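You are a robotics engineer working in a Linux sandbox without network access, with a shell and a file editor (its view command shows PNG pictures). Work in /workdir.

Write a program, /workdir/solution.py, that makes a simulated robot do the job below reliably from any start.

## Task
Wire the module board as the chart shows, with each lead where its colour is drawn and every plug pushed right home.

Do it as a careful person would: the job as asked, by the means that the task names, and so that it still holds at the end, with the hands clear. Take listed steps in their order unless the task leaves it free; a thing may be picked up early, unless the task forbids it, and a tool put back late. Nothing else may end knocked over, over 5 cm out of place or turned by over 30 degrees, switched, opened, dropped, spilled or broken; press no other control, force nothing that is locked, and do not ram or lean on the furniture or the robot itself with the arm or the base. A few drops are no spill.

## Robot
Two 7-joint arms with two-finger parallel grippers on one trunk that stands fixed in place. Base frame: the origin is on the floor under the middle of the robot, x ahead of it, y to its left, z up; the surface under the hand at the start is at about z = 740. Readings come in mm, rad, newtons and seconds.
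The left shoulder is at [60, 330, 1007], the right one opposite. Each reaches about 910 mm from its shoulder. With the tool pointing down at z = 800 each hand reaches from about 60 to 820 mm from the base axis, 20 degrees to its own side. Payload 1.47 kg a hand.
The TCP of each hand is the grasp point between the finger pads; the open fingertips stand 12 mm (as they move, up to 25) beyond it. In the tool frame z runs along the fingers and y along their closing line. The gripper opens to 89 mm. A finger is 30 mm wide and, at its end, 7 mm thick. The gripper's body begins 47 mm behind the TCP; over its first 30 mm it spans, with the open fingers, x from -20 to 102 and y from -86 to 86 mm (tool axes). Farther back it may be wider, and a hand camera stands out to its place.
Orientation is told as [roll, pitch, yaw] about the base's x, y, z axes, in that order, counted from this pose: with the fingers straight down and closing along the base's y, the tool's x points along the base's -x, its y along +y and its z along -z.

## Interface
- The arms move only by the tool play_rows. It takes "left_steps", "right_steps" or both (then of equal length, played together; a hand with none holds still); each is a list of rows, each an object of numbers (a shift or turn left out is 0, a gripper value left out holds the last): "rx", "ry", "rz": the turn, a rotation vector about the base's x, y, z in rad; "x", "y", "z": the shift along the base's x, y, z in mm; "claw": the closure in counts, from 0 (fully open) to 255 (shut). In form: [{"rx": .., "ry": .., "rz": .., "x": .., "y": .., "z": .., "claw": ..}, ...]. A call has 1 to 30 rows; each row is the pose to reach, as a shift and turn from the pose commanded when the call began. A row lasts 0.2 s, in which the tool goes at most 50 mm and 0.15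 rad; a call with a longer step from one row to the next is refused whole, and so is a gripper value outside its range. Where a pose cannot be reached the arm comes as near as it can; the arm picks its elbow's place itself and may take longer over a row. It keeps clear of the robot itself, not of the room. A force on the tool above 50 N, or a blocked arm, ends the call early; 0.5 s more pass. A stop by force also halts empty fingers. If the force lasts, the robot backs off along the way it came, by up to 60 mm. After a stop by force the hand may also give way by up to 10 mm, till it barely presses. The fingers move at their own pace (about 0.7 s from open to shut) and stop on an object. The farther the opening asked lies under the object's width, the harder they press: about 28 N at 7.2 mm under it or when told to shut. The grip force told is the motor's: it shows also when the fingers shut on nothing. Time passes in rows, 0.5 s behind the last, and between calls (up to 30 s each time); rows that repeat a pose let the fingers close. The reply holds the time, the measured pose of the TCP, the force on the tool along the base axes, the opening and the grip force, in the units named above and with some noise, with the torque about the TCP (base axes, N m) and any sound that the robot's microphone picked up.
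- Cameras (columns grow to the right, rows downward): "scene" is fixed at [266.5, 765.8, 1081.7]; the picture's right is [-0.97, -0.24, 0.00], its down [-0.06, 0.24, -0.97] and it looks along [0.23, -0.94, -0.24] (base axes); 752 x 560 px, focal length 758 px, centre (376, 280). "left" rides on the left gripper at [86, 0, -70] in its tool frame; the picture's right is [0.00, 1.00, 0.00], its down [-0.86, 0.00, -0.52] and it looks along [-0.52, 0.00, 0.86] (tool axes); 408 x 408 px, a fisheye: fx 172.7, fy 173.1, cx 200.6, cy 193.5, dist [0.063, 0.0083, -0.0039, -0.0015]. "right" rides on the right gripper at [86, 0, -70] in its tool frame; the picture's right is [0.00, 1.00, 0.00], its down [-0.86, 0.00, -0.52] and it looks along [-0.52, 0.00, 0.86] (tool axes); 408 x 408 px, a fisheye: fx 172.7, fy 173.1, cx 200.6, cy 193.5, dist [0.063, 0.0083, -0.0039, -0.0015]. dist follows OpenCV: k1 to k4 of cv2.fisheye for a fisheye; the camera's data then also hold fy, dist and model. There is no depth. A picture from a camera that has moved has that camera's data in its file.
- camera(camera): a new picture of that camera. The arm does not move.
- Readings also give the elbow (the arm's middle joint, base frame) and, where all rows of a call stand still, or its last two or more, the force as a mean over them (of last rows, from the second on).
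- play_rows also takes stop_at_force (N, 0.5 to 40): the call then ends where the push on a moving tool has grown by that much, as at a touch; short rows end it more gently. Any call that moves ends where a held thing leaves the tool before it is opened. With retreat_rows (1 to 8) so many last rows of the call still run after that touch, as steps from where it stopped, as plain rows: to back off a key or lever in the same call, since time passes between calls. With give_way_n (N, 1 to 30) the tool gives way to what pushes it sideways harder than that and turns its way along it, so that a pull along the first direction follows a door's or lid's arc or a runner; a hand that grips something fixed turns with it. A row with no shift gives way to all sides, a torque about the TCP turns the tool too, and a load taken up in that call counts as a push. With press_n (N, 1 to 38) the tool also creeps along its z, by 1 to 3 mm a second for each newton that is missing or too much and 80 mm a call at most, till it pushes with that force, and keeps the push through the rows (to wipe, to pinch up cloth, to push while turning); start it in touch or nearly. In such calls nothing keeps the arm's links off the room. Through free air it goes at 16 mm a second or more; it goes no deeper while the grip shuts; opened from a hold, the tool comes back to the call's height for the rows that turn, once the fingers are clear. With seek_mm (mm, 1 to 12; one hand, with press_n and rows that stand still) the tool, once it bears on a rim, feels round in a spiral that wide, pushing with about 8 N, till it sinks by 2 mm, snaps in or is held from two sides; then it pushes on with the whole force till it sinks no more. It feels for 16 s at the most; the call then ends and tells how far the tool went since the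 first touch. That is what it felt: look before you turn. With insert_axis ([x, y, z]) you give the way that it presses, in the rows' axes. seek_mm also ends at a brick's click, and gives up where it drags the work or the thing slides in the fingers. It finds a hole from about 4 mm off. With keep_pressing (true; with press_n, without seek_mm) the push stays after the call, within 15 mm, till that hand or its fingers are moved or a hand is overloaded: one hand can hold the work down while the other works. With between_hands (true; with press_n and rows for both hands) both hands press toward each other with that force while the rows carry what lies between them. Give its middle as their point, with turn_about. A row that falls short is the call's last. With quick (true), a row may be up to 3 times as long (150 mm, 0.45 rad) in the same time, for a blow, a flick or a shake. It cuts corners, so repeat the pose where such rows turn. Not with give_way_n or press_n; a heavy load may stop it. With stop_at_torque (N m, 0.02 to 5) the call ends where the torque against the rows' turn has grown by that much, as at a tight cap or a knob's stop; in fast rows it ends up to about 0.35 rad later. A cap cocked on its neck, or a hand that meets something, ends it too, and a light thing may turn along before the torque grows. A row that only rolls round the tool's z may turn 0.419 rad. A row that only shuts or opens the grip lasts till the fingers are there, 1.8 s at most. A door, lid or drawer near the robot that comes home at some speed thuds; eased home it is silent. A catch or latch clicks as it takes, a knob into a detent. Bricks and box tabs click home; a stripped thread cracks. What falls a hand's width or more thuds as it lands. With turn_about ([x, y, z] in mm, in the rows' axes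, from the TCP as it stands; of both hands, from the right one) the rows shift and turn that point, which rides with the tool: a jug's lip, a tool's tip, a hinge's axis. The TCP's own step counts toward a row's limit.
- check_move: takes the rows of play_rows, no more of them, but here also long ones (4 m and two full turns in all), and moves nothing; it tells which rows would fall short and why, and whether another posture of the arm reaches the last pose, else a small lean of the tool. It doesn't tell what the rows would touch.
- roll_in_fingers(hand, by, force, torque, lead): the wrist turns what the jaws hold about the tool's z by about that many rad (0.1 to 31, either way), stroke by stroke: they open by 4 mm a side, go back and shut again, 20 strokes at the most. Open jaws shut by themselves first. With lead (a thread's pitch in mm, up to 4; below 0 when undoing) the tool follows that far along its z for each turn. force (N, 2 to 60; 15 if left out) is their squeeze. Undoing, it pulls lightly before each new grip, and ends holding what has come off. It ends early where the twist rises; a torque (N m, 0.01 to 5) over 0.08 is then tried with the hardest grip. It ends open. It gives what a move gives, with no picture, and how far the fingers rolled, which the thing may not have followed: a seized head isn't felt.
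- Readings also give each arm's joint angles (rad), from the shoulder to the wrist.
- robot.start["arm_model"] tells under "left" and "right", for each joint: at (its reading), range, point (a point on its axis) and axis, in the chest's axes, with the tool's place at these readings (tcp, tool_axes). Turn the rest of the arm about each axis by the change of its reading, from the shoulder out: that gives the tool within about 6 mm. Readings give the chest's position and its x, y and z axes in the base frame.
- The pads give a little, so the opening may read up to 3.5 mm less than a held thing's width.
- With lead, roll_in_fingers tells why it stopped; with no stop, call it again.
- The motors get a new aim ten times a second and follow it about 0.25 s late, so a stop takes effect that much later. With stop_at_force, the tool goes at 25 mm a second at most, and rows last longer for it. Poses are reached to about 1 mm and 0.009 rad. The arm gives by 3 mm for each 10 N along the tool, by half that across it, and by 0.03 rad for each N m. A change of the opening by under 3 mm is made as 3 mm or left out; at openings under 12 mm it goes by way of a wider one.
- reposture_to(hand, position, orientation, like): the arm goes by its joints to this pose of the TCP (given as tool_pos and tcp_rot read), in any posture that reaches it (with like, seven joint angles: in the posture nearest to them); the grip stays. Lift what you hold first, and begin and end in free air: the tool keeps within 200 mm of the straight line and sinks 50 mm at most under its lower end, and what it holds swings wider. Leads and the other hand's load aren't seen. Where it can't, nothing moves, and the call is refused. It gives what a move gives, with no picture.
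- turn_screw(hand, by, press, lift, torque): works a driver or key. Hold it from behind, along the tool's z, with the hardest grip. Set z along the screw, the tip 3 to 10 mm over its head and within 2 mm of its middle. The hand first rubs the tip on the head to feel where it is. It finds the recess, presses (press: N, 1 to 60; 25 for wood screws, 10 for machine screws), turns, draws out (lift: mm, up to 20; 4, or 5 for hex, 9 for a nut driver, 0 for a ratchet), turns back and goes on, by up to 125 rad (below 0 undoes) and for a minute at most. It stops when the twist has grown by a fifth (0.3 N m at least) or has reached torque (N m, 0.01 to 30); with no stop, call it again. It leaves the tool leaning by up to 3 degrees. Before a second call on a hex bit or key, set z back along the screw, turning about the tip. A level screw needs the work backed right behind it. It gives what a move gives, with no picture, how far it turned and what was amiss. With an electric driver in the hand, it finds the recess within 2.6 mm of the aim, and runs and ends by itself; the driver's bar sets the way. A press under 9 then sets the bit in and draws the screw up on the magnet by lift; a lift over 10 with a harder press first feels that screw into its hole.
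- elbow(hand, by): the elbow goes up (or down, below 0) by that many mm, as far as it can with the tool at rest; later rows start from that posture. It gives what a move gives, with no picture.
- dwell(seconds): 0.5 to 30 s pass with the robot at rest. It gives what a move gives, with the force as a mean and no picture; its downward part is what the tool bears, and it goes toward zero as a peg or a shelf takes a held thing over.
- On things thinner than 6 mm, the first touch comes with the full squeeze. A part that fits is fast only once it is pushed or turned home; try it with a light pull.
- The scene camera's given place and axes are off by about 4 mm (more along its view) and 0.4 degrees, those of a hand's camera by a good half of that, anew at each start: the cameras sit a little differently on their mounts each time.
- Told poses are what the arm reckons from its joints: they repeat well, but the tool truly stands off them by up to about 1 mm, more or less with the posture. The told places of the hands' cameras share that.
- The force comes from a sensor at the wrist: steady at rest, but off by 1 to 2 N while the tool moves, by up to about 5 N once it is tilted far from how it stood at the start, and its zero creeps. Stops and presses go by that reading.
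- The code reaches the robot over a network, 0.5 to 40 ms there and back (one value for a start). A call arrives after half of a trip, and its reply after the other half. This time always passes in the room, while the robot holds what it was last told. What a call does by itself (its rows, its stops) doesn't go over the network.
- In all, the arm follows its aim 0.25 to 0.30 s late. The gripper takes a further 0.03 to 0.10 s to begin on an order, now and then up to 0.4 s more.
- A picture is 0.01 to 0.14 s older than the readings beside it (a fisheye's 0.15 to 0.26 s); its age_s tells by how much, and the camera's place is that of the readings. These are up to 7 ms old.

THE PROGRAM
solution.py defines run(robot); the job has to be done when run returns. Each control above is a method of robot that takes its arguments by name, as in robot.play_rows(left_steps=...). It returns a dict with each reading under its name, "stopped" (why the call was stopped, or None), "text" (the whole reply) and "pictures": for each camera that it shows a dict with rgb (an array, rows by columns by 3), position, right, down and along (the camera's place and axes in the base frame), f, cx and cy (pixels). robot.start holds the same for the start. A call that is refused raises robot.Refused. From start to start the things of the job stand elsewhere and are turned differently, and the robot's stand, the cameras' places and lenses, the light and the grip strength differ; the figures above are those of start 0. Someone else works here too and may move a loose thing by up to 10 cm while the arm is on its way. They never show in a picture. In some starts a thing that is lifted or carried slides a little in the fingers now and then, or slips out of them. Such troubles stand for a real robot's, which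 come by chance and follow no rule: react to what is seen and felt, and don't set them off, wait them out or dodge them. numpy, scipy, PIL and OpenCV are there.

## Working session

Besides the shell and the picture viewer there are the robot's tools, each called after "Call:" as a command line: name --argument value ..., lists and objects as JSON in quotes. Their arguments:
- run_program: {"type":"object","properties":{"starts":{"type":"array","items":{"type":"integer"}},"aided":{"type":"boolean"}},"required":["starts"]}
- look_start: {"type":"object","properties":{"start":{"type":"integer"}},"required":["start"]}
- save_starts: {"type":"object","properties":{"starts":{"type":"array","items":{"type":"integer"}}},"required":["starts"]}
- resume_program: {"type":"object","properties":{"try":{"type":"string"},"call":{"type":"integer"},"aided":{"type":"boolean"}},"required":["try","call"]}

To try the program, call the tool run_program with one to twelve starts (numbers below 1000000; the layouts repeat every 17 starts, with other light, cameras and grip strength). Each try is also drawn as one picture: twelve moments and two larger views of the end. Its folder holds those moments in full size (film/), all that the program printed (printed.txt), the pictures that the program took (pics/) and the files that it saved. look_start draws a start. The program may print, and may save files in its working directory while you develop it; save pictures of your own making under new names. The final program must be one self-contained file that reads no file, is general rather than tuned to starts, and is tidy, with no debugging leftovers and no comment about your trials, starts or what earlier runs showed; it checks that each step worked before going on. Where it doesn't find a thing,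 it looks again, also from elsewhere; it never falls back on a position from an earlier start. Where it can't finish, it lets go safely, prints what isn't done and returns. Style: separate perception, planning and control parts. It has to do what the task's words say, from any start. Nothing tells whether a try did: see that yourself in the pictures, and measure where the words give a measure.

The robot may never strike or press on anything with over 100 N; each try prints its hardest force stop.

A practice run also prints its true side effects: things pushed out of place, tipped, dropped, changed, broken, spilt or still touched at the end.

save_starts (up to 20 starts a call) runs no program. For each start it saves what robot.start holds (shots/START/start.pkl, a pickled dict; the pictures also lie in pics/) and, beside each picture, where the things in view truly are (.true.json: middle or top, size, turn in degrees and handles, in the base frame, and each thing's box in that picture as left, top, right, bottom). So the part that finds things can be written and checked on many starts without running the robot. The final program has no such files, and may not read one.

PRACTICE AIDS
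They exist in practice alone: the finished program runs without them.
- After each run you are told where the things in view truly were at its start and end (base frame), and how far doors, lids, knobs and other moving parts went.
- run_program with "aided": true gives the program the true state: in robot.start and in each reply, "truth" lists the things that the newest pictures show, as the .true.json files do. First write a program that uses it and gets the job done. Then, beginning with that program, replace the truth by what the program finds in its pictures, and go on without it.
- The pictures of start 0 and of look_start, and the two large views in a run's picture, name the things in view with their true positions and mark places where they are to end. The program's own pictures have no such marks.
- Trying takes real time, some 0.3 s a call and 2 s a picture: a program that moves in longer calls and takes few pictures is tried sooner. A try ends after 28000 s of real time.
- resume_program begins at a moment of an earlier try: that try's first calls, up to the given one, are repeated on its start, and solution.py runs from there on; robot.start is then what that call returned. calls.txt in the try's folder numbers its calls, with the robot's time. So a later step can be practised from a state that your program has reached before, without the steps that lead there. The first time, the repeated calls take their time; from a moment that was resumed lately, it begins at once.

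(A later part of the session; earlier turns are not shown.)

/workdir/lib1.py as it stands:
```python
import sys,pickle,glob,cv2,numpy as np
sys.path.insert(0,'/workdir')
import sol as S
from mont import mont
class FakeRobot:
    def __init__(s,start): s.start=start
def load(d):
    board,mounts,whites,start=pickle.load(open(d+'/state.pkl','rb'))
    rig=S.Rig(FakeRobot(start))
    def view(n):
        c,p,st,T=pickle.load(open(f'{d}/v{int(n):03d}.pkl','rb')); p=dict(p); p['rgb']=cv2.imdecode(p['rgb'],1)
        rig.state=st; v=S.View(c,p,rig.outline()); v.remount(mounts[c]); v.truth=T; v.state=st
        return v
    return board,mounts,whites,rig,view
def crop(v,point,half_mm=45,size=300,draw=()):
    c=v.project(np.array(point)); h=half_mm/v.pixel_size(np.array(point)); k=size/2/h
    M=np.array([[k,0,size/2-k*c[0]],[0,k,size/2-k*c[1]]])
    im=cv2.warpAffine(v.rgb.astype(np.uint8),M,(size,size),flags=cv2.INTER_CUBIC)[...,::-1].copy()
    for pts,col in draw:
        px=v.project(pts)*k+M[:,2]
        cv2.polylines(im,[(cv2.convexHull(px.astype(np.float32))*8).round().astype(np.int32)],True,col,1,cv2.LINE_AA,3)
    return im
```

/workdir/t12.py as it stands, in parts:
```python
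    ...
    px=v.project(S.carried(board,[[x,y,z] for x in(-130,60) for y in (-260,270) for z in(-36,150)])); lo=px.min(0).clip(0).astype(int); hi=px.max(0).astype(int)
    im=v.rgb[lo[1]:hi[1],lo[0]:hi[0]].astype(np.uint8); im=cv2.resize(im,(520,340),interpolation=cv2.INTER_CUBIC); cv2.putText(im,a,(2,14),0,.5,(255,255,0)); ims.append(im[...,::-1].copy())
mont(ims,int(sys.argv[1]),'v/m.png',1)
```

```bash
cd /workdir && cat src/p3.py
```

```text
# ======================================================================================
# Planning
# ======================================================================================

OPEN, NARROW = 30.0, 22.0
HELD_GAP, END_WIDTH = 2 * BODY_HALF, 6.0
NOSE_LENGTH = TIP - FRONT
LIFT, HOVER = 45.0, 110.0
TIGHTEST_ELBOW = 2.92

# Ways of gripping with what they cost: the hand's lean over the cord in degrees, and how much
# deeper than the bench would allow the fingers reach at which opening.
LEANS = {30: 0.0, 22: 0.5, 36: 0.9, 14: 1.5}
AWKWARD_LEANS = {**LEANS, 44: 1.5}
MOVING_LEANS = {10: 0.0, 30: 0.3, -10: 0.3, -30: 0.6, -50: 1.0}
REACHES = ((5, OPEN, 0.0), (2.5, OPEN, 0.4), (0, OPEN, 0.8), (5, NARROW, 1.2), (0, NARROW, 2.0))

# What the arms keep off, in the board's frame: the board, the chart and the bench's flanks.
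KEEP_OFF = (MODULES, BASE_PLATE, RAISED_PARTS,
            np.array([[-330.0, -2000, -800], [2000, 2000, BENCH]]),
            np.array([[115.0, -450, BENCH], [2000, 450, 260]]),
            np.array([[-330.0, 440, BENCH], [2000, 2000, 40]]),
            np.array([[-2000.0, -2000, -800], [2000, -585, 2000]]))


class Arm:
    """One arm's kinematics."""

    def __init__(self, start, side):
        model = start["arm_model"][side]
        chest = make_pose(start["chest position"], np.array(start["chest axes"]).T)
        self.side, self.sign = side, SIDES[side]
        self.rest = np.array(model["at"])
        self.low, self.high = np.array(model["range"]).T
        self.high[3] = min(self.high[3], TIGHTEST_ELBOW)
        self.refused = []
        self.pivots = carried(chest, model["point"])
        self.axes = unit(np.array(model["axis"]) @ chest[:3, :3].T)
        tool_axes = Rotation.from_matrix(np.array(model["tool_axes"]).T).as_matrix()
        self.tool = chest @ make_pose(model["tcp"], tool_axes)

    def forward(self, joints):
        """The tool's pose and the joints' pivots and axes in a posture."""
        turn, shift = np.eye(3), np.zeros(3)
        pivots, axes = np.empty((2, 7, 3))
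        for i, angle in enumerate(joints - self.rest):
            pivots[i], axes[i] = turn @ self.pivots[i] + shift, turn @ self.axes[i]
            turn = turn @ rotation(angle * self.axes[i])
            shift = pivots[i] - turn @ self.pivots[i]
        return make_pose(shift, turn) @ self.tool, pivots, axes

    def cramp(self, joints, margin):
        """By how much each joint is nearer to its limits than the margin."""
        return joints - np.clip(joints, self.low + margin, self.high - margin)

    def solve(self, tool, seed):
        """A posture near the seed that reaches a pose with the elbow up and in, or None."""
        joints = np.array(seed, float)
        for _ in range(30):
            reached, pivots, axes = self.forward(joints)
            miss = np.r_[tool[:3, 3] - reached[:3, 3],
                         200 * cv2.Rodrigues(tool[:3, :3] @ reached[:3, :3].T)[0].ravel()]
            cramp = self.cramp(joints, 0.35)
            outboard = max(0, self.sign * (pivots[3, 1] - pivots[0, 1]) - 20)
            elbow = self.sign * np.cross(axes, pivots[3] - pivots)[:, 1] * (np.arange(7) < 3)
            rows = np.vstack([np.cross(axes, reached[:3, 3] - pivots).T, 200 * axes.T,
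                              0.05 * elbow * (outboard > 0), 2.5 * np.eye(7)[2],
                              np.diag(12.0 * (cramp != 0)), 1.5 * np.eye(7)])
            wanted = np.r_[miss, -0.05 * outboard, -2.5 * joints[2], -12 * cramp, 1.5 * (seed - joints)]
            step = np.linalg.solve(rows.T @ rows + 4 * np.eye(7), rows.T @ wanted)
            size = np.abs(step).max()
            if size < 0.02:
                reachable = (np.linalg.norm(miss) < 6 and not self.cramp(joints, 0.1).any()
                             and all(np.abs(joints - other).max() > 0.2 for other in self.refused))
                return joints + step if reachable else None
            joints = joints + step * min(1, 0.4 / size)
        return None

    def postures(self, tool):
        """The elbow-up postures that reach a pose, one for each way round of the wrist."""
        wrist = carried(tool, [0, 0, -250]) - self.pivots[0]
        base = -self.sign * np.arctan2(wrist[1], wrist[0])
        found = []
        for twist in (0.0, -2.0, 2.0):
            seed = np.array([base, 0.3, 0, 2.0, twist, 0.5, 0])
            reached, _, axes = self.forward(seed)
            roll = rotation_vector(tool[:3, :3] @ reached[:3, :3].T) @ axes[6]
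            for roll in [roll] + [roll - 2 * np.pi * np.sign(roll)] * int(abs(roll) > 2.3):
                joints = self.solve(tool, np.r_[seed[:6], np.clip(roll, -2.7, 2.7)])
                if joints is not None and all(np.abs(joints - other).max() > 1 for other in found):
                    found.append(joints)
        return found

    def balls(self, joints):
        """Middles and radii of balls that enclose the arm from its elbow to the hand."""
        tool, pivots, _ = self.forward(joints)
        forearm = np.linspace(pivots[3], pivots[4], 6)
        wrist = carried(tool, [[0, 0, -250], [0, 0, -205], [0, 0, -160]])
        return np.vstack([forearm, wrist]), np.array([65, 65, 60, 55, 55, 55, 55, 48, 45.0])


@lru_cache(maxsize=None)
def hand_points(gap):
    return np.vstack(hand_parts(gap))


def plug_clearance(points, plugs):
    """How far the nearest of these points is from the nearest of these plugs."""
    body = np.array([[REAR, -BODY_HALF, -BODY_HALF], [FRONT, BODY_HALF, BODY_HALF]])
    shaft = np.array([[TAIL, -NOSE_RADIUS, -NOSE_RADIUS], [TIP, NOSE_RADIUS, NOSE_RADIUS]])
    nearest = 100.0
    for plug in plugs:
        local = within(plug.pose, points)
        local = local[np.abs(local).max(axis=1) < 70]
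        if len(local):
            nearest = min(nearest, box_distance(local, body).min(), box_distance(local, shaft).min())
    return nearest


@dataclass
class Bench:
    """What is known of the work: the board, the wiring asked for and where the plugs are."""
    board: np.ndarray
    wiring: tuple = ()
    seated: dict = field(default_factory=dict)
    loose: list = field(default_factory=list)
    failed_grasps: list = field(default_factory=list)

    def socket(self, number):
        return carried(self.board, SOCKETS[number])

    def open_sockets(self, colour):
        return [n for n, c in enumerate(self.wiring) if c == colour and n not in self.seated]

    def other_end(self, plug):
        """Where the other plug of this plug's lead is, or None."""
        return next((other for other in [*self.seated.values(), *self.loose]
                     if other.colour == plug.colour and other is not plug), None)

    def anchored(self, plug):
        """Whether the other plug of this plug's lead is in a socket."""
        return self.other_end(plug) in self.seated.values()

    def home(self, number, facing):
        """The pose of a plug that is home in a socket, turned this far from facing the robot."""
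        heading = heading_of(self.board) + facing + np.pi
        return aimed(self.socket(number) + FRONT * UP, heading, np.pi / 2)

    def clearance(self, points, besides=None):
        """How far points are from all that is fixed, but for one plug."""
        local = within(self.board, points)
        standing = [plug for plug in self.seated.values() if plug is not besides]
        return min(plug_clearance(points, standing),
                   *(box_distance(local, box).min() for box in KEEP_OFF))

    def loose_clearance(self, points, besides=None):
        return plug_clearance(points, [plug for plug in self.loose if plug is not besides])


def arm_clearance(bench, arm, joints, obstacles):
    """How far an arm's links are from the bench and from other balls."""
    middles, radii = arm.balls(joints)
    apart = distance(middles[:, None], obstacles[0]) - radii[:, None] - obstacles[1]
    local = within(bench.board, middles)
    return min(apart.min() - 60, *((box_distance(local, box) - radii).min() for box in KEEP_OFF))


def viewpoint(board, x, y, height, heading, lean, camera_turn):
    """A tool pose over the bench; with a camera turn of 180 degrees the camera is on top."""
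    axes = rotation([0, 0, heading * DEG]) @ rotation([0, -lean * DEG, 0]) @ FINGERS_DOWN
    return board @ make_pose([x, y, BENCH + height], axes @ rotation([0, 0, camera_turn * DEG]))


def plan_transit(bench, arm, start, goal, obstacles):
    """Postures that lead the empty hand from one posture to another over everything."""
    cords = np.array([[-70.0, -250, BENCH], [60, 250, 110 if bench.seated else 0]])

    def room(joints):
        hand = carried(arm.forward(joints)[0], hand_points(OPEN)[::3])
        return np.array([bench.clearance(hand), box_distance(within(bench.board, hand), cords).min(),
                         arm_clearance(bench, arm, joints, obstacles)])

    def clear(a, b):
        length = np.abs(b - a).max()
        slack = [8, 30, 8] if length < 0.5 else 5
        needed = np.minimum([40, 15, 15], np.minimum(room(a), room(b)) - slack)
        between = np.linspace(a, b, int(length / 0.12) + 3)[1:-1]
        return all((room(joints) > needed).all() for joints in between)

    def raised(joints, height):
        return arm.solve(shifted(arm.forward(joints)[0], [-0.3 * height, 0, height]), joints)

    for up, down in ((0, 0), (60, 0), (0, 60), (60, 60), (130, 60), (60, 130), (130, 130), (200, 200)):
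        path = [start] + [raised(joints, height) for joints, height in ((start, up), (goal, down))
                          if height] + [goal]
        if all(joints is not None for joints in path) and all(map(clear, path, path[1:])):
            return path[1:]
    return None


def grip_pose(lean, depth=0.0, advance=0.0, flipped=False):
    """The tool's pose in a plug's frame: leaning back over the cord, clear of the plug's front."""
    axes = rotation([0, -lean * DEG, 0]) @ FINGERS_DOWN
    ends = np.array([[x, 0, FINGER_END] for x in (-FINGER_HALF_WIDTH, FINGER_HALF_WIDTH)]) @ axes.T
    position = [FRONT - 3 - 0.3 * depth + advance - ends[:, 0].max(), 0,
                2 - BODY_HALF - depth - ends[:, 2].min()]
    return make_pose(position, axes @ rotation([0, 0, np.pi * flipped]))


@dataclass(eq=False)
class Grasp:
    """A way to take a plug; frame is the plug's pose as the closing jaws will leave it."""
    plug: Plug
    frame: np.ndarray
    grip: np.ndarray
    opening: float
    cost: float = 0.0
    width: float = HELD_GAP

    @property
    def way_out(self):
        return UP if self.width == END_WIDTH else unit(self.frame[:3, 2] + 0.5 * UP)

    def tool(self, standoff=0.0):
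        return shifted(self.frame @ self.grip, standoff * self.way_out)


@dataclass(eq=False)
class Job:
    """One plug's way into a socket, or to a better place on the bench if socket is None."""
    grasp: Grasp
    side: str
    socket: int
    goal: np.ndarray
    turn: float
    cost: float
    route: list = None

    @property
    def plug(self):
        return self.grasp.plug


def grasp_cost(bench, grasp, wedging=1.0):
    """How tight or unpromising a grasp is, or None if the hand would hit something."""
    tool = grasp.tool()
    hand = carried(tool, hand_points(grasp.opening))
    if bench.clearance(hand, grasp.plug) < 1.5:
        return None
    swept = np.vstack([hand + standoff * grasp.way_out for standoff in (3, 20, 40)])
    fixed, loose = bench.clearance(swept, grasp.plug), bench.loose_clearance(swept, grasp.plug)
    if fixed < 2.5 or loose < -wedging:
        return None
    repeats = sum(distance(tool[:3, 3], failed[:3, 3]) < 20 and np.trace(tool[:3, :3].T @ failed[:3, :3]) > 2.9
                  for failed in bench.failed_grasps)
    return max(0, 4.5 - fixed) + max(0, 4 - loose) + 2.5 * repeats


def find_grasps(bench, plug, leans, awkward):
    """The clear grasps of a plug; awkward ones are rolled, nearer the nose or camera forward."""
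    level = aimed(plug.middle, heading_of(plug.pose), pitch_of(plug.pose))
    frames = [level @ aimed([0, 0, 0], 0, 0, roll * DEG) for roll in range(0, 360 if awkward else 1, 20)]
    frames = [frame for frame in frames if abs(frame[2, 1]) < 0.4 and frame[2, 2] > -0.2]
    variants = ((0, False), (7, False), (0, True), (7, True)) if awkward else ((0, False),)
    grasps = []
    for frame, lean, (advance, flipped) in itertools.product(frames, leans, variants):
        options = []
        for depth, opening, cost in REACHES:
            grasp = Grasp(plug, frame, grip_pose(lean, depth, advance, flipped), opening)
            tightness = grasp_cost(bench, grasp)
            if tightness is not None:
                grasp.cost = (cost + tightness + leans[lean] + 3 * abs(frame[2, 1])
                              + 0.4 * advance + 1.5 * flipped)
                options.append(grasp)
                if tightness == 0:
                    break
        grasps += sorted(options, key=lambda option: option.cost)[:1]
    return sorted(grasps, key=lambda grasp: grasp.cost)[:60]


def end_grasps(bench, plug):
    """The upright grasps of a plug's nose or boot, for which a finger may wedge a neighbour aside."""
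    frame = aimed(plug.middle, heading_of(plug.pose), pitch_of(plug.pose))
    aside = FINGER_HALF_WIDTH + 1.5 + BODY_HALF * abs(frame[2, 0])
    grasps = []
    for shoulder, flipped, opening in itertools.product((FRONT, REAR), (False, True), (13, 17)):
        level = aimed(carried(frame, [shoulder, 0, 0]), heading_of(frame))
        down = min(9, within(bench.board, level[:3, 3])[2] - BENCH - 2)
        tool = level @ make_pose([np.sign(shoulder) * aside, 0, FINGER_END - down],
                                 FINGERS_DOWN @ rotation([0, 0, np.pi * flipped]))
        grasp = Grasp(plug, frame, np.linalg.inv(frame) @ tool, opening, width=END_WIDTH)
        tightness = grasp_cost(bench, grasp, wedging=4.0)
        if tightness is not None:
            grasps.append(replace(grasp, cost=4 + 0.5 * tightness + 0.5 * flipped + (opening < 15)))
    return grasps


def jobs_toward(bench, grasp, socket, goal, cost):
    """The jobs that take a grasped plug to a goal, with either hand and either way round."""
    def tail_heading(frame):
        return np.arctan2(frame[0, 1], -frame[1, 1])

    tail, other = wrap(tail_heading(grasp.frame)), bench.other_end(grasp.plug)
    if other is not None:
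        toward = other.middle - grasp.plug.middle
        bearing = np.arctan2(toward[1], toward[0])
        tail = bearing + wrap(tail - bearing)
    easy = tail_heading(goal) - tail
    for turn, twisting in ((easy, 0), (easy - 2 * np.pi * np.sign(easy), 4)):
        if abs(turn) < 235 * DEG:
            for side, sign in SIDES.items():
                reaching = max(0, -sign * (goal[1, 3] + grasp.frame[1, 3]) / 2) / 150
                yield Job(grasp, side, socket, goal, turn,
                          grasp.cost + cost + twisting + abs(turn) / 2 + reaching)


def dragging_cost(bench, plug, socket):
    """How far a lead is dragged when its first plug goes to a socket, and past how many others."""
    if bench.anchored(plug):
        return 0.0
    other = bench.other_end(plug)
    ys = [SOCKETS[socket, 1]] + [within(bench.board, end.middle)[1] for end in (plug, other or plug)]
    passed = np.array([within(bench.board, loose.middle)[1] for loose in bench.loose
                       if loose.colour != plug.colour])
    depth = np.minimum(passed - min(ys), max(ys) - passed)
    return (2 if other is None else 0) + abs(ys[2] - ys[0]) / 100 + smoothstep(depth, -70, 0).sum()


def insertion_jobs(bench, plug, awkward=False):
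    """The ways to take a loose plug straight to a socket."""
    for grasp in find_grasps(bench, plug, AWKWARD_LEANS if awkward else LEANS, awkward):
        for socket, facing in itertools.product(bench.open_sockets(plug.colour), (0, 15, -15, 30, -30)):
            goal = bench.home(socket, facing * DEG)
            hand = carried(goal @ grasp.grip, hand_points(OPEN))
            room = min(bench.clearance(hand + 9 * UP) - 1, bench.loose_clearance(hand, plug) + 3)
            if room < 2.5:
                continue
            cost = max(0, 8 - room) / 2 + abs(facing * DEG) + dragging_cost(bench, plug, socket)
            yield from jobs_toward(bench, grasp, socket, goal, cost)


def clearing_jobs(bench, plug, grasps):
    """The ways to lay a plug down on the open bench."""
    here = within(bench.board, plug.middle)
    x = -125 if bench.anchored(plug) else -200
    for y in np.clip(here[1], -180, 180) + np.array([0, -60, 60]):
        place = carried(bench.board, [x, y, BENCH + BODY_HALF + 5])
        if bench.anchored(plug) and distance(place, bench.other_end(plug).middle) > 0.7 * CORD_LENGTH:
            continue
        crowding = max(0, 45 - bench.loose_clearance(place[None], plug)) / 8
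        for grasp, heading in itertools.product(sorted(grasps, key=lambda grasp: grasp.cost)[:12],
                                                np.array([180, 135, -135, 0]) * DEG):
            goal = aimed(place, heading_of(bench.board) + heading)
            if bench.clearance(carried(goal @ grasp.grip, hand_points(OPEN)), plug) > 1:
                yield from jobs_toward(bench, grasp, None, goal, crowding + abs(y - here[1]) / 100)


def socket_grasps(plug):
    """The grasps of a plug that stands in a socket, with room to press it further."""
    return [Grasp(plug, plug.pose, grip_pose(lean, 5, -5), NARROW + 4, cost) for lean, cost in LEANS.items()]


def turning_place(bench, job, first, last):
    """Where a plug is stood on its nose; from there a lead's free end trails clear of the board."""
    height = max(first[2], 45)
    if job.socket is None or bench.anchored(job.plug):
        return np.array([min(first[0], -120), (first[1] + last[1]) / 2, height])
    other = bench.other_end(job.plug)
    trailing = first if other is None else within(bench.board, other.middle)
    overshoot = np.clip(0.3 * (last[1] - trailing[1]), -60, 60)
    return np.array([np.clip(470 - bench.board[0, 3], -180, -140), last[1] + overshoot, height])


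def carry_poses(bench, job):
    """The plug's poses from just lifted to just over its goal; it is turned away from the board."""
    start, goal = job.grasp.frame, job.goal
    lift = UP if job.plug in bench.seated.values() else job.grasp.way_out
    first, last = within(bench.board, [start[:3, 3] + LIFT * lift, goal[:3, 3]])
    turned = turning_place(bench, job, first, last)
    turn = rotation_vector(goal[:3, :3] @ start[:3, :3].T)
    if abs(job.turn) > np.pi / 2 and turn[2] * job.turn < 0:
        turn -= 2 * np.pi * unit(turn)
    steps = max(3, int(np.ceil(np.linalg.norm(turn) / 0.75)))
    poses = [make_pose(carried(bench.board, first + (turned - first) * min(1, 1.5 * t)),
                       rotation(turn * t) @ start[:3, :3]) for t in np.linspace(0, 1, steps + 1)]
    if job.socket is None:
        return poses + [shifted(goal, 25 * UP)]
    return poses + [make_pose(carried(bench.board, [-55, last[1], 62]), goal[:3, :3]),
                    shifted(goal, (NOSE_LENGTH + 16) * UP)]


def follow(bench, arm, tools, joints, obstacles):
    """The postures that lead through these poses, each with its strain, or None."""
    steps = []
    for tool in tools:
        before, joints = joints, arm.solve(tool, joints)
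        if joints is None or np.abs(joints - before).max() > 1.3:
            return None
        room = arm_clearance(bench, arm, joints, obstacles)
        if room < 5:
            return None
        steps.append((joints, 8 * np.sum(arm.cramp(joints, 0.6) ** 2) + max(0, 40 - room) / 15
                      + 1.2 * joints[2] ** 2 + np.abs(joints - before).max() ** 2))
    return steps


def rehearse(bench, arm, job, obstacles):
    """The job with its route (tool poses and postures from grasp to goal) and full cost, or None."""
    tools = [pose @ job.grasp.grip for pose in [job.grasp.frame, *carry_poses(bench, job), job.goal]]
    if min(bench.clearance(carried(tool, hand_points(HELD_GAP)), job.plug) for tool in tools[1:-1]) < 6:
        return None
    rehearsed = []
    for joints in arm.postures(tools[-1]):
        steps = follow(bench, arm, tools[::-1], joints, obstacles)
        if steps and arm.solve(job.grasp.tool(HOVER), steps[-2][0]) is not None:
            postures, strain = zip(*steps[::-1])
            rehearsed.append(replace(job, route=list(zip(tools, postures)),
                                     cost=job.cost + np.mean(strain) + (strain[0] + strain[-1]) / 2))
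    return min(rehearsed, key=lambda job: job.cost, default=None)


def cheapest(bench, arms, jobs):
    """The cheapest of these jobs that passes its rehearsal, or None."""
    best = None
    for count, job in enumerate(sorted(jobs, key=lambda job: job.cost)[:400]):
        if best is not None and (job.cost > best.cost - 0.8 or count > 100):
            break
        job = rehearse(bench, arms[job.side], job, park_balls(arms[OTHER_SIDE[job.side]]))
        if job is not None and (best is None or job.cost < best.cost):
            best = job
    return best


def park_pose(side):
    return viewpoint(np.eye(4), 400, SIDES[side] * 340, 1100 - BENCH, 0, 20, 180)


@lru_cache(maxsize=None)
def park_balls(arm):
    return arm.balls(arm.postures(park_pose(arm.side))[0])
```

```bash
cd /workdir && cat src/p4.py src/dbg.py
```

```text
# ======================================================================================
# Control
# ======================================================================================

SNAP, POP = "snap", "pop"
SEEKING_FORCE, SEATING_FORCE = 12.0, 15.0
# The steps of a push: the force, and how many degrees the plug is rocked forward and sideways.
PUSH_STEPS = ((10, 0, 0), (14, 0, 0), (17, 0, 0), (19, 0, 0), (20, 0.5, 0), (20, 2, 0), (20, 4, 0),
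              (20, 1, 2), (20, 1, -2), (20, -2, 0), (24, 0, 0), (26, 2, 0), (26, 4, 0), (26, 6, 0))


def floats(values):
    return [float(value) for value in values]


def as_row(move):
    return dict(zip(("x", "y", "z", "rx", "ry", "rz"), floats(move)))


def move_between(start, goal):
    return np.r_[goal[:3, 3] - start[:3, 3], rotation_vector(goal[:3, :3] @ start[:3, :3].T)]


class Rig:
    """The robot's moves and readings in terms of poses."""

    def __init__(self, robot):
        self.robot = robot
        self.state = robot.start
        self.arms = {side: Arm(robot.start, side) for side in SIDES}
        self.sounds = []

    def listen(self, reply):
        """Note the sounds that a reply tells of, and hand it on."""
        for line in reply["text"].splitlines():
            if line.startswith("heard"):
                self.sounds += [sound for sound in (SNAP, POP) if sound in line]
        return reply

    def tool(self, side):
        axes = Rotation.from_euler("xyz", self.state[side + "_tcp_rot"]).as_matrix() @ FINGERS_DOWN
        return make_pose(self.state[side + "_tool_pos"], axes)

    def joints(self, side):
        return np.array(self.state[side + "_joint angles"])

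    def gap(self, side):
        return self.state[side + "_finger_gap"]

    def force(self, side):
        return np.array(self.state.get(side + "_mean force", self.state[side + "_wrist_force"]))

    def balls(self, side):
        """Balls that enclose an arm and its hand as they stand."""
        middles, radii = self.arms[side].balls(self.joints(side))
        hand = carried(self.tool(side), [[0, 0, -100], [0, 0, -30], [90, 0, -80]])
        return np.vstack([middles, hand]), np.r_[radii, 60, 65, 25]

    def holds(self, side, width=HELD_GAP):
        """Whether the jaws hold a thing of this width, flat to flat or edge to edge."""
        return width - 2.5 < self.gap(side) < width * np.sqrt(2) + 1

    def outline(self):
        """The robot's hands and forearms as convex sets of points."""
        ball = unit([p for p in itertools.product((-1, 0, 1), repeat=3) if any(p)])
        parts = []
        for side, arm in self.arms.items():
            parts += [carried(self.tool(side), part) for part in hand_parts(round(self.gap(side)))]
            balls = [middle + radius * ball for middle, radius in zip(*arm.balls(self.joints(side)))]
            parts += [np.vstack(pair) for pair in zip(balls, balls[1:])]
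        return parts

    def rest(self):
        self.state = self.listen(self.robot.dwell(seconds=0.5))

    def picture(self, camera):
        """A picture of the robot at rest, and the robot's outline at that time."""
        if camera in SIDES:
            self.rest()
        reply = self.listen(self.robot.camera(camera=camera))
        note_picture(self, camera, reply)  #DBG
        return View(camera, reply["pictures"][camera], self.outline())

    def play(self, side, rows, **options):
        """Play rows on one hand; tells whether they ran to their end."""
        self.state = self.listen(self.robot.play_rows(**{side + "_steps": rows}, **options))
        note_move(self, side, "rows%d" % len(rows), options)  #DBG
        return not self.state["stopped"]

    def slide(self, side, goal, step=25.0, **options):
        """Move the tool straight to a pose; tells whether it got there."""
        move = move_between(self.tool(side), goal)
        count = int(min(28, max(np.linalg.norm(move[:3]) / step, np.linalg.norm(move[3:]) / 0.1))) + 1
        rows = [as_row(move * k / count) for k in range(1, count + 1)]
        return self.play(side, rows, **options) and distance(self.tool(side)[:3, 3], goal[:3, 3]) < 5

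    def set_gap(self, side, gap):
        claw = int(np.clip(255 * (1 - gap / 89), 0, 255))
        self.play(side, [{"claw": claw}] * 2)

    def nudge(self, side, shift, turn=np.zeros(3)):
        """Change the tool's aim a little and rest there, so that the force reads as a mean."""
        return self.play(side, [as_row(np.r_[shift, turn])] * 3)

    def seek(self, side):
        """Feel for the hole below the held plug; tells whether the nose sank in."""
        return not self.play(side, [{}] * 7, press_n=SEEKING_FORCE, insert_axis=[0, 0, -1], seek_mm=6)

    def push(self, side, mouth, idle_force, latched, lean=0.0):
        """Push the held plug into the socket at this mouth, and ease off; tells whether it is latched.

        A plug latches only when it stands straight, so the hand is kept from bending back under the
        load, yields to side forces, and rocks the plug if no snap comes.
        """
        start, aim = self.tool(side), np.zeros(6)
        forward = unit(np.cross(UP, start[:3, 2]))
        sideways = np.cross(forward, UP)
        for wanted, *rocking in PUSH_STEPS:
            tool, force = self.tool(side), self.force(side) - idle_force
            if latched and force[2] > SEATING_FORCE or np.hypot(*force[:2]) > 20:
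                break
            if not latched or not aim.any():
                axes = rotation(((lean + rocking[0]) * forward + rocking[1] * sideways) * DEG) @ start[:3, :3]
            turn = rotation_vector(axes @ tool[:3, :3].T)
            shift = (np.r_[np.clip(0.25 * force[:2], -1.5, 1.5), np.clip((force[2] - wanted) / 1.4, -4, 3)]
                     + np.cross(turn, tool[:3, 3] - mouth))
            heard = len(self.sounds)
            if not self.nudge(side, shift, turn):
                return False
            aim += np.r_[shift, turn]
            latched = latched or SNAP in self.sounds[heard:]
        self.play(side, [as_row(share * (move_between(start, self.tool(side)) - aim))
                         for share in (0.3, 0.6, 0.9, 0.9, 0.9)])
        return latched

    def loosen(self, side, idle_force):
        """Draw the held plug a little way out of its socket."""
        start, heard = self.tool(side)[2, 3], len(self.sounds)
        for _ in range(10):
            if self.tool(side)[2, 3] < start + 2.5:
                self.nudge(side, np.r_[np.clip(0.25 * (self.force(side) - idle_force)[:2], -1.5, 1.5), 2])
        del self.sounds[heard:]

    def is_caught(self, side):
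        """Whether the held plug resists being moved to either side, as it does in a socket."""
        across, forces = self.tool(side)[:3, 1], []
        for shift in (4, -8, 4):
            self.nudge(side, shift * across)
            forces.append(self.force(side) @ across)
        return forces[1] - forces[0] > 4

    def swing(self, side, joints, tool=None, splits=3):
        """Go by the joints to a posture, in legs the robot accepts; tells whether it got there."""
        arm, start = self.arms[side], self.joints(side)
        tool = arm.forward(joints)[0] if tool is None else tool
        if np.all(np.abs(joints - start) < [0.9, 0.9, 0.9, 0.9, 1.7, 1.2, 2.6]):
            angles = Rotation.from_matrix(tool[:3, :3] @ FINGERS_DOWN).as_euler("xyz")
            try:
                self.state = self.listen(self.robot.reposture_to(
                    hand=side, position=floats(tool[:3, 3]), orientation=floats(angles),
                    like=floats(joints)))
                note_move(self, side, "swing", joints.round(2))  #DBG
                return not self.state["stopped"]
            except self.robot.Refused:
                log("  refused", side, joints.round(2), traceback.format_exc()[-160:].strip())  #DBG
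                splits -= 1
                if splits < 0:
                    log("REFUSED", joints.round(1))  #DBG
                    arm.refused.append(joints)
                    return False
        return (self.swing(side, (start + joints) / 2, None, splits)
                and self.swing(side, joints, tool, splits))


# ---------------- debugging (stripped from the final program) ----------------
import pickle, time, traceback
np.set_printoptions(precision=2, suppress=True, linewidth=250)
_LOG = []
_G = dict(n=0, calls=0, truth={}, t0=time.time())
def log(*a):
    if not _LOG: _LOG.append(open('log.txt', 'w'))
    _LOG[0].write(' '.join(str(x) for x in a).replace('array', '').replace('np.float64','') + '\n'); _LOG[0].flush()
def _truth(reply):
    T = reply.get('truth')
    if T is None: return None
    if isinstance(T, dict): T = T.get('things', T)
    return [t for t in T if t['name'].endswith('plug')]
def note_move(rig, side, what, extra):
    r = rig.state
    lines = [l for l in r['text'].split('\n') if l and not l.startswith(('left_', 'right_', 'chest', 'time')) and 'joints allow' not in l and 'stops so far' not in l]
    log(f"   t={r['time']:.1f} {side[0]} {what}", np.array(r[side + '_tool_pos']), 'F', rig.force(side), 'gap', r[side + '_finger_gap'], 'q', rig.joints(side),
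        'dq%.2f' % np.abs(rig.joints(side) - extra).max() if what == 'swing' else extra or '', 'el', np.array(r[side + '_elbow']).round(), '|'.join(lines)[:260])
def note_picture(rig, camera, reply):
    _G['n'] += 1
    p = dict(reply['pictures'][camera]); p['rgb'] = cv2.imencode('.png', np.asarray(p['rgb']))[1]
    T = _truth(reply)
    if T is not None: _G['truth'] = T
    st = {k: v for k, v in rig.state.items() if k not in ('pictures', 'truth', 'arm_model')}
    pickle.dump((camera, p, st, T), open('v%03d.pkl' % _G['n'], 'wb'))
    log('  PIC', _G['n'], camera)
def note_state(w):
    pickle.dump((w.bench.board, w.mounts, w.whites, {k: v for k, v in w.rig.robot.start.items() if k != 'pictures'}), open('state.pkl', 'wb'))
def note_plugs(tag, bench, plugs):
    for p in plugs:
        T = [t for t in _G['truth'] if t['name'] == p.colour + ' plug']
        e = ''
        if T:
            q = min(T, key=lambda t: distance(t['centre'], p.middle)); e = 'err %s tilt %s' % ((p.middle - q['centre']).round(1), q.get('tilt'))
        log(tag, p.colour, within(bench.board, p.middle).round(), 'h%.0f p%.0f m%.2f' % (heading_of(p.pose) / DEG, pitch_of(p.pose) / DEG, p.match), e)
def note_job(w, j, tag):
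    if w.rig.state['time'] > 1150: raise Unfinished('debug time limit')
    g = j.grasp.grip; lean = np.arctan2(g[0, 2], -g[2, 2]) / DEG; ends = carried(g, [[x, 0, FINGER_END] for x in (-15, 15)])
    log(tag, 't=%.0f' % w.rig.state['time'], j.plug.colour, within(w.bench.board, j.plug.middle).round(), 'h%.0f p%.0f' % (heading_of(j.plug.pose) / DEG, pitch_of(j.plug.pose) / DEG), j.side[0],
        'lean%.0f d%.0f a%.0f%s r%.0f o%.0f' % (lean, -5 - ends[:, 2].min(), ends[:, 0].max() - 10, ' FLIP' if g[1, 1] < 0 else '', np.arcsin(j.grasp.frame[2, 1]) / DEG, j.grasp.opening), '->', j.socket,
        'f%.0f' % (np.arctan2(j.goal[0, 1], -j.goal[1, 1]) / DEG), '' if j.socket is not None else within(w.bench.board, j.goal[:3, 3]).round(), 'turn%.0f' % (j.turn / DEG), 'c%.1f' % j.cost)
def note_hold(w, j, pose, match):
    tool = w.rig.tool(j.side); want = tool @ np.linalg.inv(j.grasp.grip)
    d = np.linalg.inv(want) @ pose
    out = ['HOLD' if match else '  HOLD2', 'gap', w.rig.gap(j.side), 'est', d[:3, 3].round(1), (rotation_vector(d[:3, :3])[1:] / DEG).round(), 'm%.2f' % match]
    T = [t for t in _G['truth'] if t['name'] == j.plug.colour + ' plug']
    if T:
        q = min(T, key=lambda t: distance(t['centre'], want[:3, 3]))
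        out += ['true', within(want, q['centre']).round(1), 'tilt', q.get('tilt')]
    log(*out)
    pickle.dump((j.plug.colour, j.side, j.grasp.grip, j.socket, j.goal, [(p.colour, p.pose) for p in w.bench.seated.values()]), open('h%03d.pkl' % _G['n'], 'wb'))
_run = run
def run(robot):
    try:
        _run(robot)
    except Exception:
        log(traceback.format_exc()); print('CRASH', traceback.format_exc()[-300:])
    log('END real=%.0f' % (time.time() - _G['t0']))
```

```bash
cd /workdir && cat src/p5.py
```

```text
# ======================================================================================
# The job
# ======================================================================================

# Viewpoints: x, y, height over the bench, heading, lean, and the camera's turn about the fingers.
# Those for the calibration are the left hand's, and are mirrored for the right one.
CALIBRATION_SPOTS = ((-70, 130, 150, -10, 10, 0), (-110, 60, 170, -20, 15, 90),
                     (-190, 90, 220, -15, 52, 180), (-70, 130, 130, -25, 50, 180))
CHART_SPOTS = ((-150, -20, 190, -10, 55, 180), (-230, 40, 160, 0, 65, 180))
# Those for finding plugs are counted from the place of interest, the first from before the board.
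SURVEY_SPOTS = ((-245, 0, 135, 0, 28, 180), (-130, 0, 170, 0, 35, 180), (-170, 130, 150, -30, 35, 180),
                (-170, -130, 150, 30, 35, 180), (-50, 0, 200, 0, 15, 180), (-260, 0, 200, 0, 0, 180))

CORD_PULL_LIMIT = 10.0
MOST_STEPS = 45


class Wiring:
    """Looks, plans and acts until the board is wired."""

    def __init__(self, robot):
        self.rig = Rig(robot)
        self.bench = None
        self.mounts, self.whites = {}, {}
        self.views = []
        self.parked = set()
        self.side, self.focus = "right", 0.0
        self.setbacks, self.restarts = Counter(), Counter()
        self.unsure = set()

    # ---- Getting about ---------------------------------------------------------------

    def move_to(self, side, tool, joints=None):
        """Take the empty hand to a pose; tells whether it got there."""
        rig, arm = self.rig, self.rig.arms[side]
        start, obstacles = rig.joints(side), rig.balls(OTHER_SIDE[side])
        goals = [joints]
        if joints is None:
            goals = [goal for goal in [arm.solve(tool, start), *arm.postures(tool)] if goal is not None
                     and arm_clearance(self.bench, arm, goal, obstacles) > 5]
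            goals.sort(key=lambda goal: np.abs(goal - start).max() + 2 * goal[2] ** 2)
        self.parked.discard(side)
        for goal in goals:
            path = plan_transit(self.bench, arm, rig.joints(side), goal, obstacles)
            if path and all(rig.swing(side, posture, tool if posture is goal else None)
                            for posture in path):
                return True
        log("NO WAY", side, tool[:3, 3].round(), len(goals))  #DBG
        return False

    def park(self, side):
        if side not in self.parked and self.move_to(side, park_pose(side)):
            self.parked.add(side)

    def work_with(self, side):
        """Get the other arm out of this one's way."""
        self.side = side
        self.park(OTHER_SIDE[side])

    def let_go(self, side):
        """Open the fingers and draw the hand back."""
        self.rig.set_gap(side, OPEN)
        tool = self.rig.tool(side)
        self.rig.slide(side, shifted(tool, 70 * unit(0.2 * UP - tool[:3, 2])))

    # ---- Looking ---------------------------------------------------------------------

    def look(self, camera):
        view = self.rig.picture(camera)
        view.remount(self.mounts.get(camera, np.zeros(6)))
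        return view

    def look_from(self, side, spot):
        """The view from a viewpoint in a list, which is empty if the hand cannot get there."""
        self.work_with(side)
        return [self.look(side)] if self.move_to(side, viewpoint(self.bench.board, *spot)) else []

    def sights(self, views, colour, besides=None):
        """The evidence of a colour in these views, but for the known plugs other than one."""
        known = [plug for plug in [*self.bench.seated.values(), *self.bench.loose]
                 if plug.colour == colour and plug is not besides]
        return [Sight(view, colour, self.whites[view.camera], self.bench.board, known)
                for view in views if view.camera in self.whites]

    def locate_board(self):
        """The views that show the board and its rough pose; the hands look about if need be."""
        views = [self.look(camera) for camera in (*SIDES, "scene")]
        board = find_board(views)
        for side, turn in itertools.product(SIDES, (0.6, -1.2)):
            if board is None:
                tool, sign = self.rig.tool(side), SIDES[side]
                self.rig.slide(side, make_pose(tool[:3, 3] + [-15, 40 * sign, 25],
                                               rotation([0, -0.15, sign * turn]) @ tool[:3, :3]))
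                views += [self.look(side), self.look("scene")]
                board = find_board(views)
        if board is None:
            raise Unfinished("the module board was not found")
        return views, board

    def feel_height(self, side):
        """The height of the sockets' rims, felt with the fingertips."""
        rig, board = self.rig, self.bench.board
        between = carried(board, SIDES[side] * SOCKETS[2:4].mean(axis=0))
        spot = viewpoint(board, 0, 0, 0, 0, 30, 180)
        fingers = carried(spot, hand_points(OPEN))
        spot = shifted(spot, between - fingers[fingers[:, 2] < fingers[:, 2].min() + 0.1].mean(axis=0))
        if not (self.move_to(side, shifted(spot, 50 * UP)) and rig.slide(side, shifted(spot, 9 * UP))):
            return []
        rig.slide(side, shifted(spot, -8 * UP), step=2, stop_at_force=3)
        height = carried(rig.tool(side), hand_points(OPEN))[:, 2].min()
        touched = rig.state["stopped"] and abs(height - between[2]) < 5
        log("FELT", side, round(height, 2), touched)  #DBG
        rig.slide(side, shifted(spot, 50 * UP))
        return [height] if touched else []

    def calibrate_cameras(self, views):
        """Measure the board's pose and the cameras' mounts and colour casts."""
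        heights = []
        for side, sign in SIDES.items():
            for spot in CALIBRATION_SPOTS:
                views += self.look_from(side, np.multiply(spot, [1, sign, 1, sign, 1, sign]))
            self.bench.board = calibrate(views, self.bench.board, 3)[0]
            heights += self.feel_height(side)
        views.append(self.look("scene"))
        if heights:
            self.bench.board[2, 3] = np.mean(heights)
        self.bench.board, self.mounts, useful = calibrate(views, self.bench.board, 0)
        if min(useful[side] for side in SIDES) < 2:
            raise Unfinished("the hand cameras could not be calibrated on the sockets")
        for camera in useful:
            self.whites[camera] = white_of([view for view in views if view.camera == camera],
                                           self.bench.board)
        log("BOARD", self.bench.board[:3, 3].round(2), round(heading_of(self.bench.board) / DEG, 2), dict(useful))  #DBG
        note_state(self)  #DBG

    def read_wiring(self, views):
        """The sockets' colours on the chart, as the most views agree."""
        readings = Counter()
        for side, spot in [(None, None), *itertools.product(("right", "left"), CHART_SPOTS)]:
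            if side is not None:
                views = self.look_from(side, spot)
            readings.update(read_chart(view, self.bench.board, self.whites[view.camera])
                            for view in views if view.camera in self.whites)
            del readings[None]
            log("CHART", list(readings.values()))  #DBG
            if readings and 2 * max(readings.values()) - sum(readings.values()) >= 2:
                break
        if not readings:
            raise Unfinished("the chart could not be read")
        return readings.most_common(1)[0][0]

    def get_bearings(self):
        for side in SIDES:
            self.rig.set_gap(side, OPEN)
        views, board = self.locate_board()
        self.bench = Bench(board)
        self.calibrate_cameras(views)
        self.bench.wiring = self.read_wiring(views)

    def survey(self, spots):
        """Look from these viewpoints, and find the loose plugs in all views that still hold."""
        bench = self.bench
        for x, y, *posing in spots:
            spot = (x, np.clip(y + self.focus, -260, 260), *posing)
            self.views += self.look_from(self.side, spot) or self.look_from(OTHER_SIDE[self.side], spot)
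        self.views = [view for view in self.views if view.camera != "scene"] + [self.look("scene")]
        bench.loose = []
        for colour in COLOURS:
            if count := len(bench.open_sockets(colour)):
                bench.loose += find_plugs(colour, self.sights(self.views, colour), bench.board, count)
        note_plugs("SURVEY", bench, bench.loose)  #DBG

    # ---- Choosing --------------------------------------------------------------------

    def plan_for(self, plugs, clearing=False):
        """The best job for one of these loose plugs: into a socket, else out into the open."""
        bench, arms = self.bench, self.rig.arms
        for awkward in (False, True):
            job = cheapest(bench, arms, [replace(job, cost=job.cost + 2 * self.setbacks[plug.colour])
                                         for plug in plugs for job in insertion_jobs(bench, plug, awkward)])
            if job is not None and (awkward or job.grasp.cost < 4):
                return job
        if not clearing:
            return None
        return cheapest(bench, arms, [job for plug in plugs for job in clearing_jobs(
            bench, plug, find_grasps(bench, plug, MOVING_LEANS, True) + end_grasps(bench, plug))])

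    def choose(self):
        """The next job: a begun lead is finished first, or pulled out again if that cannot be."""
        bench = self.bench
        begun = [plug for plug in bench.seated.values()
                 if bench.open_sockets(plug.colour) and self.restarts[plug.colour] < 3][:1]
        colours = [plug.colour for plug in begun] or [c for c in COLOURS if self.restarts[c] < 3]
        if not begun or self.setbacks[colours[0]] < 5:
            for spots, sure, clearing in ((SURVEY_SPOTS[:1], 0.72, False), (SURVEY_SPOTS[1:2], 0.72, True),
                                          (SURVEY_SPOTS[2:], 0.0, True)):
                self.survey(spots)
                job = self.plan_for([plug for plug in bench.loose
                                     if plug.colour in colours and plug.match > sure], clearing)
                if job is not None:
                    return job
        for plug in begun:
            self.restarts[plug.colour] += 1
            self.setbacks[plug.colour] = 0
            return cheapest(bench, self.rig.arms, clearing_jobs(bench, plug, socket_grasps(plug)))
        return None

    # ---- One plug --------------------------------------------------------------------

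    def stand_off(self, job, standoff):
        self.work_with(job.side)
        tool = job.grasp.tool(standoff)
        joints = self.rig.arms[job.side].solve(tool, job.route[1][1])
        if joints is None or not self.move_to(job.side, tool, joints):
            raise Setback("no way to the plug")

    def close_in(self, job):
        """Bring the hand over a loose plug, measuring it anew on the way; gives the job as it then is."""
        plug, earlier, self.views = job.plug, self.views, []
        for standoff in (HOVER, LIFT):
            self.stand_off(job, standoff)
            self.views.append(self.look(job.side))
            sights = self.sights(self.views + earlier, plug.colour, plug)
            plug.pose = fit_either_way(plug.colour, sights, self.bench.board, plug.middle,
                                       heading_of(plug.pose), pitch_of(plug.pose)).pose
            plug.match = outline_match(sights[:len(self.views)], [plug.pose])
            note_plugs("CLOSE", self.bench, [plug])  #DBG
            if plug.match < 0.5:
                raise Setback("the plug is not where it was")
            job = self.replan(job)
        return job

    def replan(self, job):
        """The job for a plug that has been measured anew, with the same hand if that can be."""
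        bench, plug = self.bench, job.plug
        alike = [other for other in insertion_jobs(bench, plug)
                 if (other.side, other.socket) == (job.side, job.socket) and other.grasp.cost < 4]
        job = cheapest(bench, self.rig.arms, alike) or self.plan_for([plug], clearing=True)
        if job is None:
            raise Setback("the plug is out of reach")
        note_job(self, job, "  REJOB")  #DBG
        return job

    def take(self, side, grasp):
        """Close the fingers on a plug from just before it."""
        rig = self.rig
        self.views = []
        if abs(rig.gap(side) - grasp.opening) > 2:
            rig.set_gap(side, grasp.opening)
        rig.slide(side, grasp.tool(24))
        rig.slide(side, grasp.tool(), step=5, stop_at_force=6)
        if distance(rig.tool(side)[:3, 3], grasp.tool()[:3, 3]) < 4.5:
            rig.set_gap(side, 0)
            if rig.holds(side, grasp.width):
                return
            rig.set_gap(side, grasp.opening)
        log("MISSED", (rig.tool(side)[:3, 3] - grasp.tool()[:3, 3]).round(1))  #DBG
        rig.slide(side, grasp.tool(LIFT))
        raise Setback("the plug is not between the fingers")

    def carry(self, job, route):
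        """Carry the held plug through these poses; gives how many it passed without trouble."""
        rig, side = self.rig, job.side
        for passed, (tool, joints) in enumerate(route):
            arrived = rig.swing(side, joints, tool)
            if not rig.holds(side, job.grasp.width):
                self.let_go(side)
                raise Setback("the plug slipped out of the fingers")
            if not arrived or np.linalg.norm(rig.force(side)) > CORD_PULL_LIMIT:
                return passed
        return len(route)

    def lay_down(self, side, tool):
        """Lower the held plug toward this tool pose until it rests, and leave it there."""
        self.rig.slide(side, tool, step=5, stop_at_force=4)
        self.let_go(side)

    def take_back(self, job, passed, reason):
        """Return the held plug to where it came from, from so far along its route."""
        route = job.route[passed:0:-1]
        if self.carry(job, route) == len(route):
            self.lay_down(job.side, job.grasp.tool(3))
        else:
            self.let_go(job.side)
        raise Setback(reason)

    def press_home(self, side, number, latched):
        """Take a fresh, square hold of the plug in a socket and push it to the bottom."""
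        rig, bench = self.rig, self.bench
        grasp = socket_grasps(bench.seated[number])[0]
        self.unsure.add(number)
        for _ in range(4):
            rig.set_gap(side, grasp.opening)
            rig.slide(side, grasp.tool(), step=5, stop_at_force=10)
            rig.rest()
            idle_force = rig.force(side)
            rig.set_gap(side, 0)
            if not rig.holds(side):
                log("NO PLUG in", number)  #DBG
                del bench.seated[number]
                break
            if not latched:
                rig.loosen(side, idle_force)
            was_latched, latched = latched, rig.push(side, bench.socket(number), idle_force, latched)
            log("  TAMPED", was_latched, latched, (rig.tool(side)[:3, 3] - grasp.tool()[:3, 3]).round(1))  #DBG
            if was_latched and latched:
                self.unsure.remove(number)
                break
        self.let_go(side)

    def plug_in(self, job):
        """Take the held plug from just over its socket right home."""
        rig, bench, side, home = self.rig, self.bench, job.side, job.route[-1][0]
        self.look(side), note_hold(self, job, rig.tool(side) @ np.linalg.inv(job.grasp.grip), 0)  #DBG
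        rig.rest()
        idle_force = rig.force(side)
        rig.slide(side, shifted(home, (NOSE_LENGTH + 1.5) * UP), step=4, stop_at_force=6)
        found = rig.holds(side) and rig.seek(side)
        latched = found and rig.push(side, bench.socket(job.socket), idle_force, False, lean=1.5)
        log("PRESSED", latched, found, (rig.tool(side)[:3, 3] - home[:3, 3]).round(1))  #DBG
        if not latched and not (found and rig.is_caught(side)):
            rig.slide(side, job.route[-2][0], step=6)
            self.take_back(job, len(job.route) - 2, "the plug did not find its socket")
        bench.loose.remove(job.plug)
        bench.seated[job.socket] = Plug(job.plug.colour, job.goal)
        self.press_home(side, job.socket, latched)
        if job.socket not in bench.seated:
            raise Setback("the plug did not stay in its socket")

    def perform(self, job):
        """Take a plug and bring it to the job's goal."""
        rig, bench = self.rig, self.bench
        standing = [number for number, plug in bench.seated.items() if plug is job.plug]
        if not standing:
            job = self.close_in(job)
        self.stand_off(job, LIFT)
        bench.failed_grasps.append(job.grasp.tool())
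        self.take(job.side, job.grasp)
        lifted = rig.slide(job.side, job.route[1][0], step=8, stop_at_force=35 if standing else 12)
        if not lifted:
            self.let_go(job.side)
            raise Setback("the plug is held back")
        for number in standing:
            del bench.seated[number]
            rig.sounds.clear()
        self.focus = 0.6 * within(bench.board, job.goal[:3, 3])[1]
        route = job.route[2:-1]
        passed = self.carry(job, route)
        if passed < len(route):
            self.take_back(job, passed + 1, "the cord or the arm is held back")
        if job.socket is None:
            self.setbacks[job.plug.colour] += 1
            self.lay_down(job.side, job.route[-1][0])
        else:
            self.plug_in(job)
            self.setbacks[job.plug.colour] = 0
        bench.failed_grasps.clear()

    # ---- The whole board -------------------------------------------------------------

    def inspect(self):
        """Doubt the sockets that do not show their plugs from close by."""
        bench = self.bench
        for numbers in np.array_split(np.arange(len(SOCKETS)), 4):
            y = SOCKETS[numbers, 1].mean()
            side = "left" if carried(bench.board, [0, y, 0])[1] > 0 else "right"
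            views = self.look_from(side, (-120, y, 70, 0, 55, 180)) + [self.look("scene")]
            for number in set(numbers) & set(bench.seated):
                plug = bench.seated[number]
                proud, match = fit_standing(self.sights(views, plug.colour, plug), plug.pose)
                log("SEAT", number, plug.colour, round(proud, 1), round(match, 2))  #DBG
                if match < 0.45:
                    self.unsure.add(number)

    def try_again_at(self, number):
        """Press a seated plug once more, and strike it off if the socket proves empty."""
        plug = self.bench.seated[number]
        grasp = socket_grasps(plug)[0]
        for side in sorted(SIDES, key=lambda side: -SIDES[side] * plug.middle[1]):
            self.work_with(side)
            if self.move_to(side, grasp.tool(LIFT + 15)):
                self.rig.slide(side, grasp.tool(24))
                self.press_home(side, number, False)
                log("REPRESSED", number, number not in self.unsure, number in self.bench.seated)  #DBG
                self.views = []
                return

    def wire(self):
        """Work until every socket has its plug and has passed inspection, or nothing more helps."""
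        bench = self.bench
        for _ in range(MOST_STEPS):
            job = self.choose() if len(bench.seated) < len(SOCKETS) else None
            if job is None:
                count = len(bench.seated)
                self.inspect()
                for number in sorted(self.unsure & set(bench.seated)):
                    self.try_again_at(number)
                if len(bench.seated) == len(SOCKETS):
                    return
                if len(bench.seated) == count:
                    self.restarts.update(c for c in COLOURS if bench.open_sockets(c))
                    if all(self.restarts[c] >= 3 for c in COLOURS if bench.open_sockets(c)):
                        return
                self.views, self.focus = [], -self.focus
                continue
            note_job(self, job, "JOB")  #DBG
            self.rig.sounds.clear()
            try:
                self.perform(job)
            except Setback as setback:
                log("SETBACK", setback)  #DBG
                self.setbacks[job.plug.colour] += 1
            if POP in self.rig.sounds:
                log("NO: POP heard")  #DBG
                self.unsure.update(bench.seated)

    def stand_clear(self):
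        for side in (self.side, OTHER_SIDE[self.side]):
            if self.rig.gap(side) < NARROW - 1:
                self.let_go(side)
            self.park(side)


def run(robot):
    wiring = Wiring(robot)
    try:
        wiring.get_bearings()
        wiring.wire()
        missing = [f"{colour} in socket {number + 1}" for number, colour in enumerate(wiring.bench.wiring)
                   if number not in wiring.bench.seated]
        print("Not plugged in: " + ", ".join(missing) if missing else "The board is wired.")
    except (Unfinished, robot.Refused) as reason:
        print("The wiring is not finished:", reason)
    if wiring.bench is not None:
        wiring.stand_clear()
```

```bash
cd /workdir && cat t12.py && cat sm.sh lg.sh && ls runs | tail -12 && sed -i 's/\[\.\.\.,::-1\]//' t12.py && python3 t12.py 2 019_start1:69 019_start1:80 019_start4:48 019_start4:84 019_start5:72 019_start2:133
```

```text
# t12.py cols run:pic ... : the board region of scene pictures
from lib1 import *
ims=[]
for a in sys.argv[2:]:
    d,n=a.split(':'); board,mounts,whites,rig,view=load('runs/'+d); v=view(n)
    px=v.project(S.carried(board,[[x,y,z] for x in(-130,60) for y in (-260,270) for z in(-36,150)])); lo=px.min(0).clip(0).astype(int); hi=px.max(0).astype(int)
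    im=v.rgb[lo[1]:hi[1],lo[0]:hi[0]].astype(np.uint8); im=cv2.resize(im,(520,340),interpolation=cv2.INTER_CUBIC); cv2.putText(im,a,(2,14),0,.5,(255,255,0)); ims.append(im[...,::-1].copy())
mont(ims,int(sys.argv[1]),'v/m.png',1)
#!/bin/bash
# compact: one line per job
for d in "$@"; do echo "== $d"; grep -E "^(JOB|  REJOB|SETBACK|END|NO|REFUSED|HOLD|PRESSED|REPRESSED|MISSED|  TAMPED|SEAT|Trace|[A-Za-z]*Error)|PIC|passed its limit|blocked" $d/log.txt | awk '/PIC/{p=$2;next} /^JOB/{printf "\n#%s %s %s",p,$2,$3; job=$0; next} /REJOB/{job=$0;next} {if(job!=""){sub(/^ *(RE)?JOB t=[0-9]* [a-z]*/,"",job); printf "%s",job; job=""}; if(/^SEAT/){printf " S%s:%s/%s",$2,$4,$5} else if(/passed its limit|blocked/){printf " |FORCESTOP %s %s",$1,$3} else printf " |%s",$0}' | sed -e 's/  */ /g' -e 's/\[ /[/g' -e 's/\.\([] ]\)/\1/g' -e 's/HOLD gap/g/g' -e "s/PRESSED True True/OK/g" -e "s/| TAMPED True True/T/g" | cut -c1-${W:-260}; echo; done
#!/bin/bash
# lg.sh dir from to : trimmed log between sim times
awk -v a=$2 -v b=$3 '{if(match($0,/t=[0-9.]+/)){t=substr($0,RSTART+2,RLENGTH-2)+0}; if(t>=a&&t<=b)print}' $1/log.txt | grep -v "${4:-XXXX}" | sed -e 's/ q \[[^]]*\]//' -e 's/ el \[[^]]*\]//' -e "s/'insert_axis': \[0, 0, -1\], //" -e 's/the [a-z]* tool went since the first touch:/went/' -e 's/stopped in row [0-9]* ([a-z]* hand):/STOP/' -e 's/; the commanded pose.*//' -e 's/the force on the tool changed by as much as was asked/force/' -e 's/it sank and bears again, or is held from two sides/sank/' -e 's/  */ /g' -e 's/\[ /[/g' -e 's/ \]/]/g' -e 's/ gap / g/' | cut -c1-200
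014_start9
015_start0
016_start1
016_start2
016_start3
016_start5
017_start5
018_start5
019_start1
019_start2
019_start4
019_start5
```

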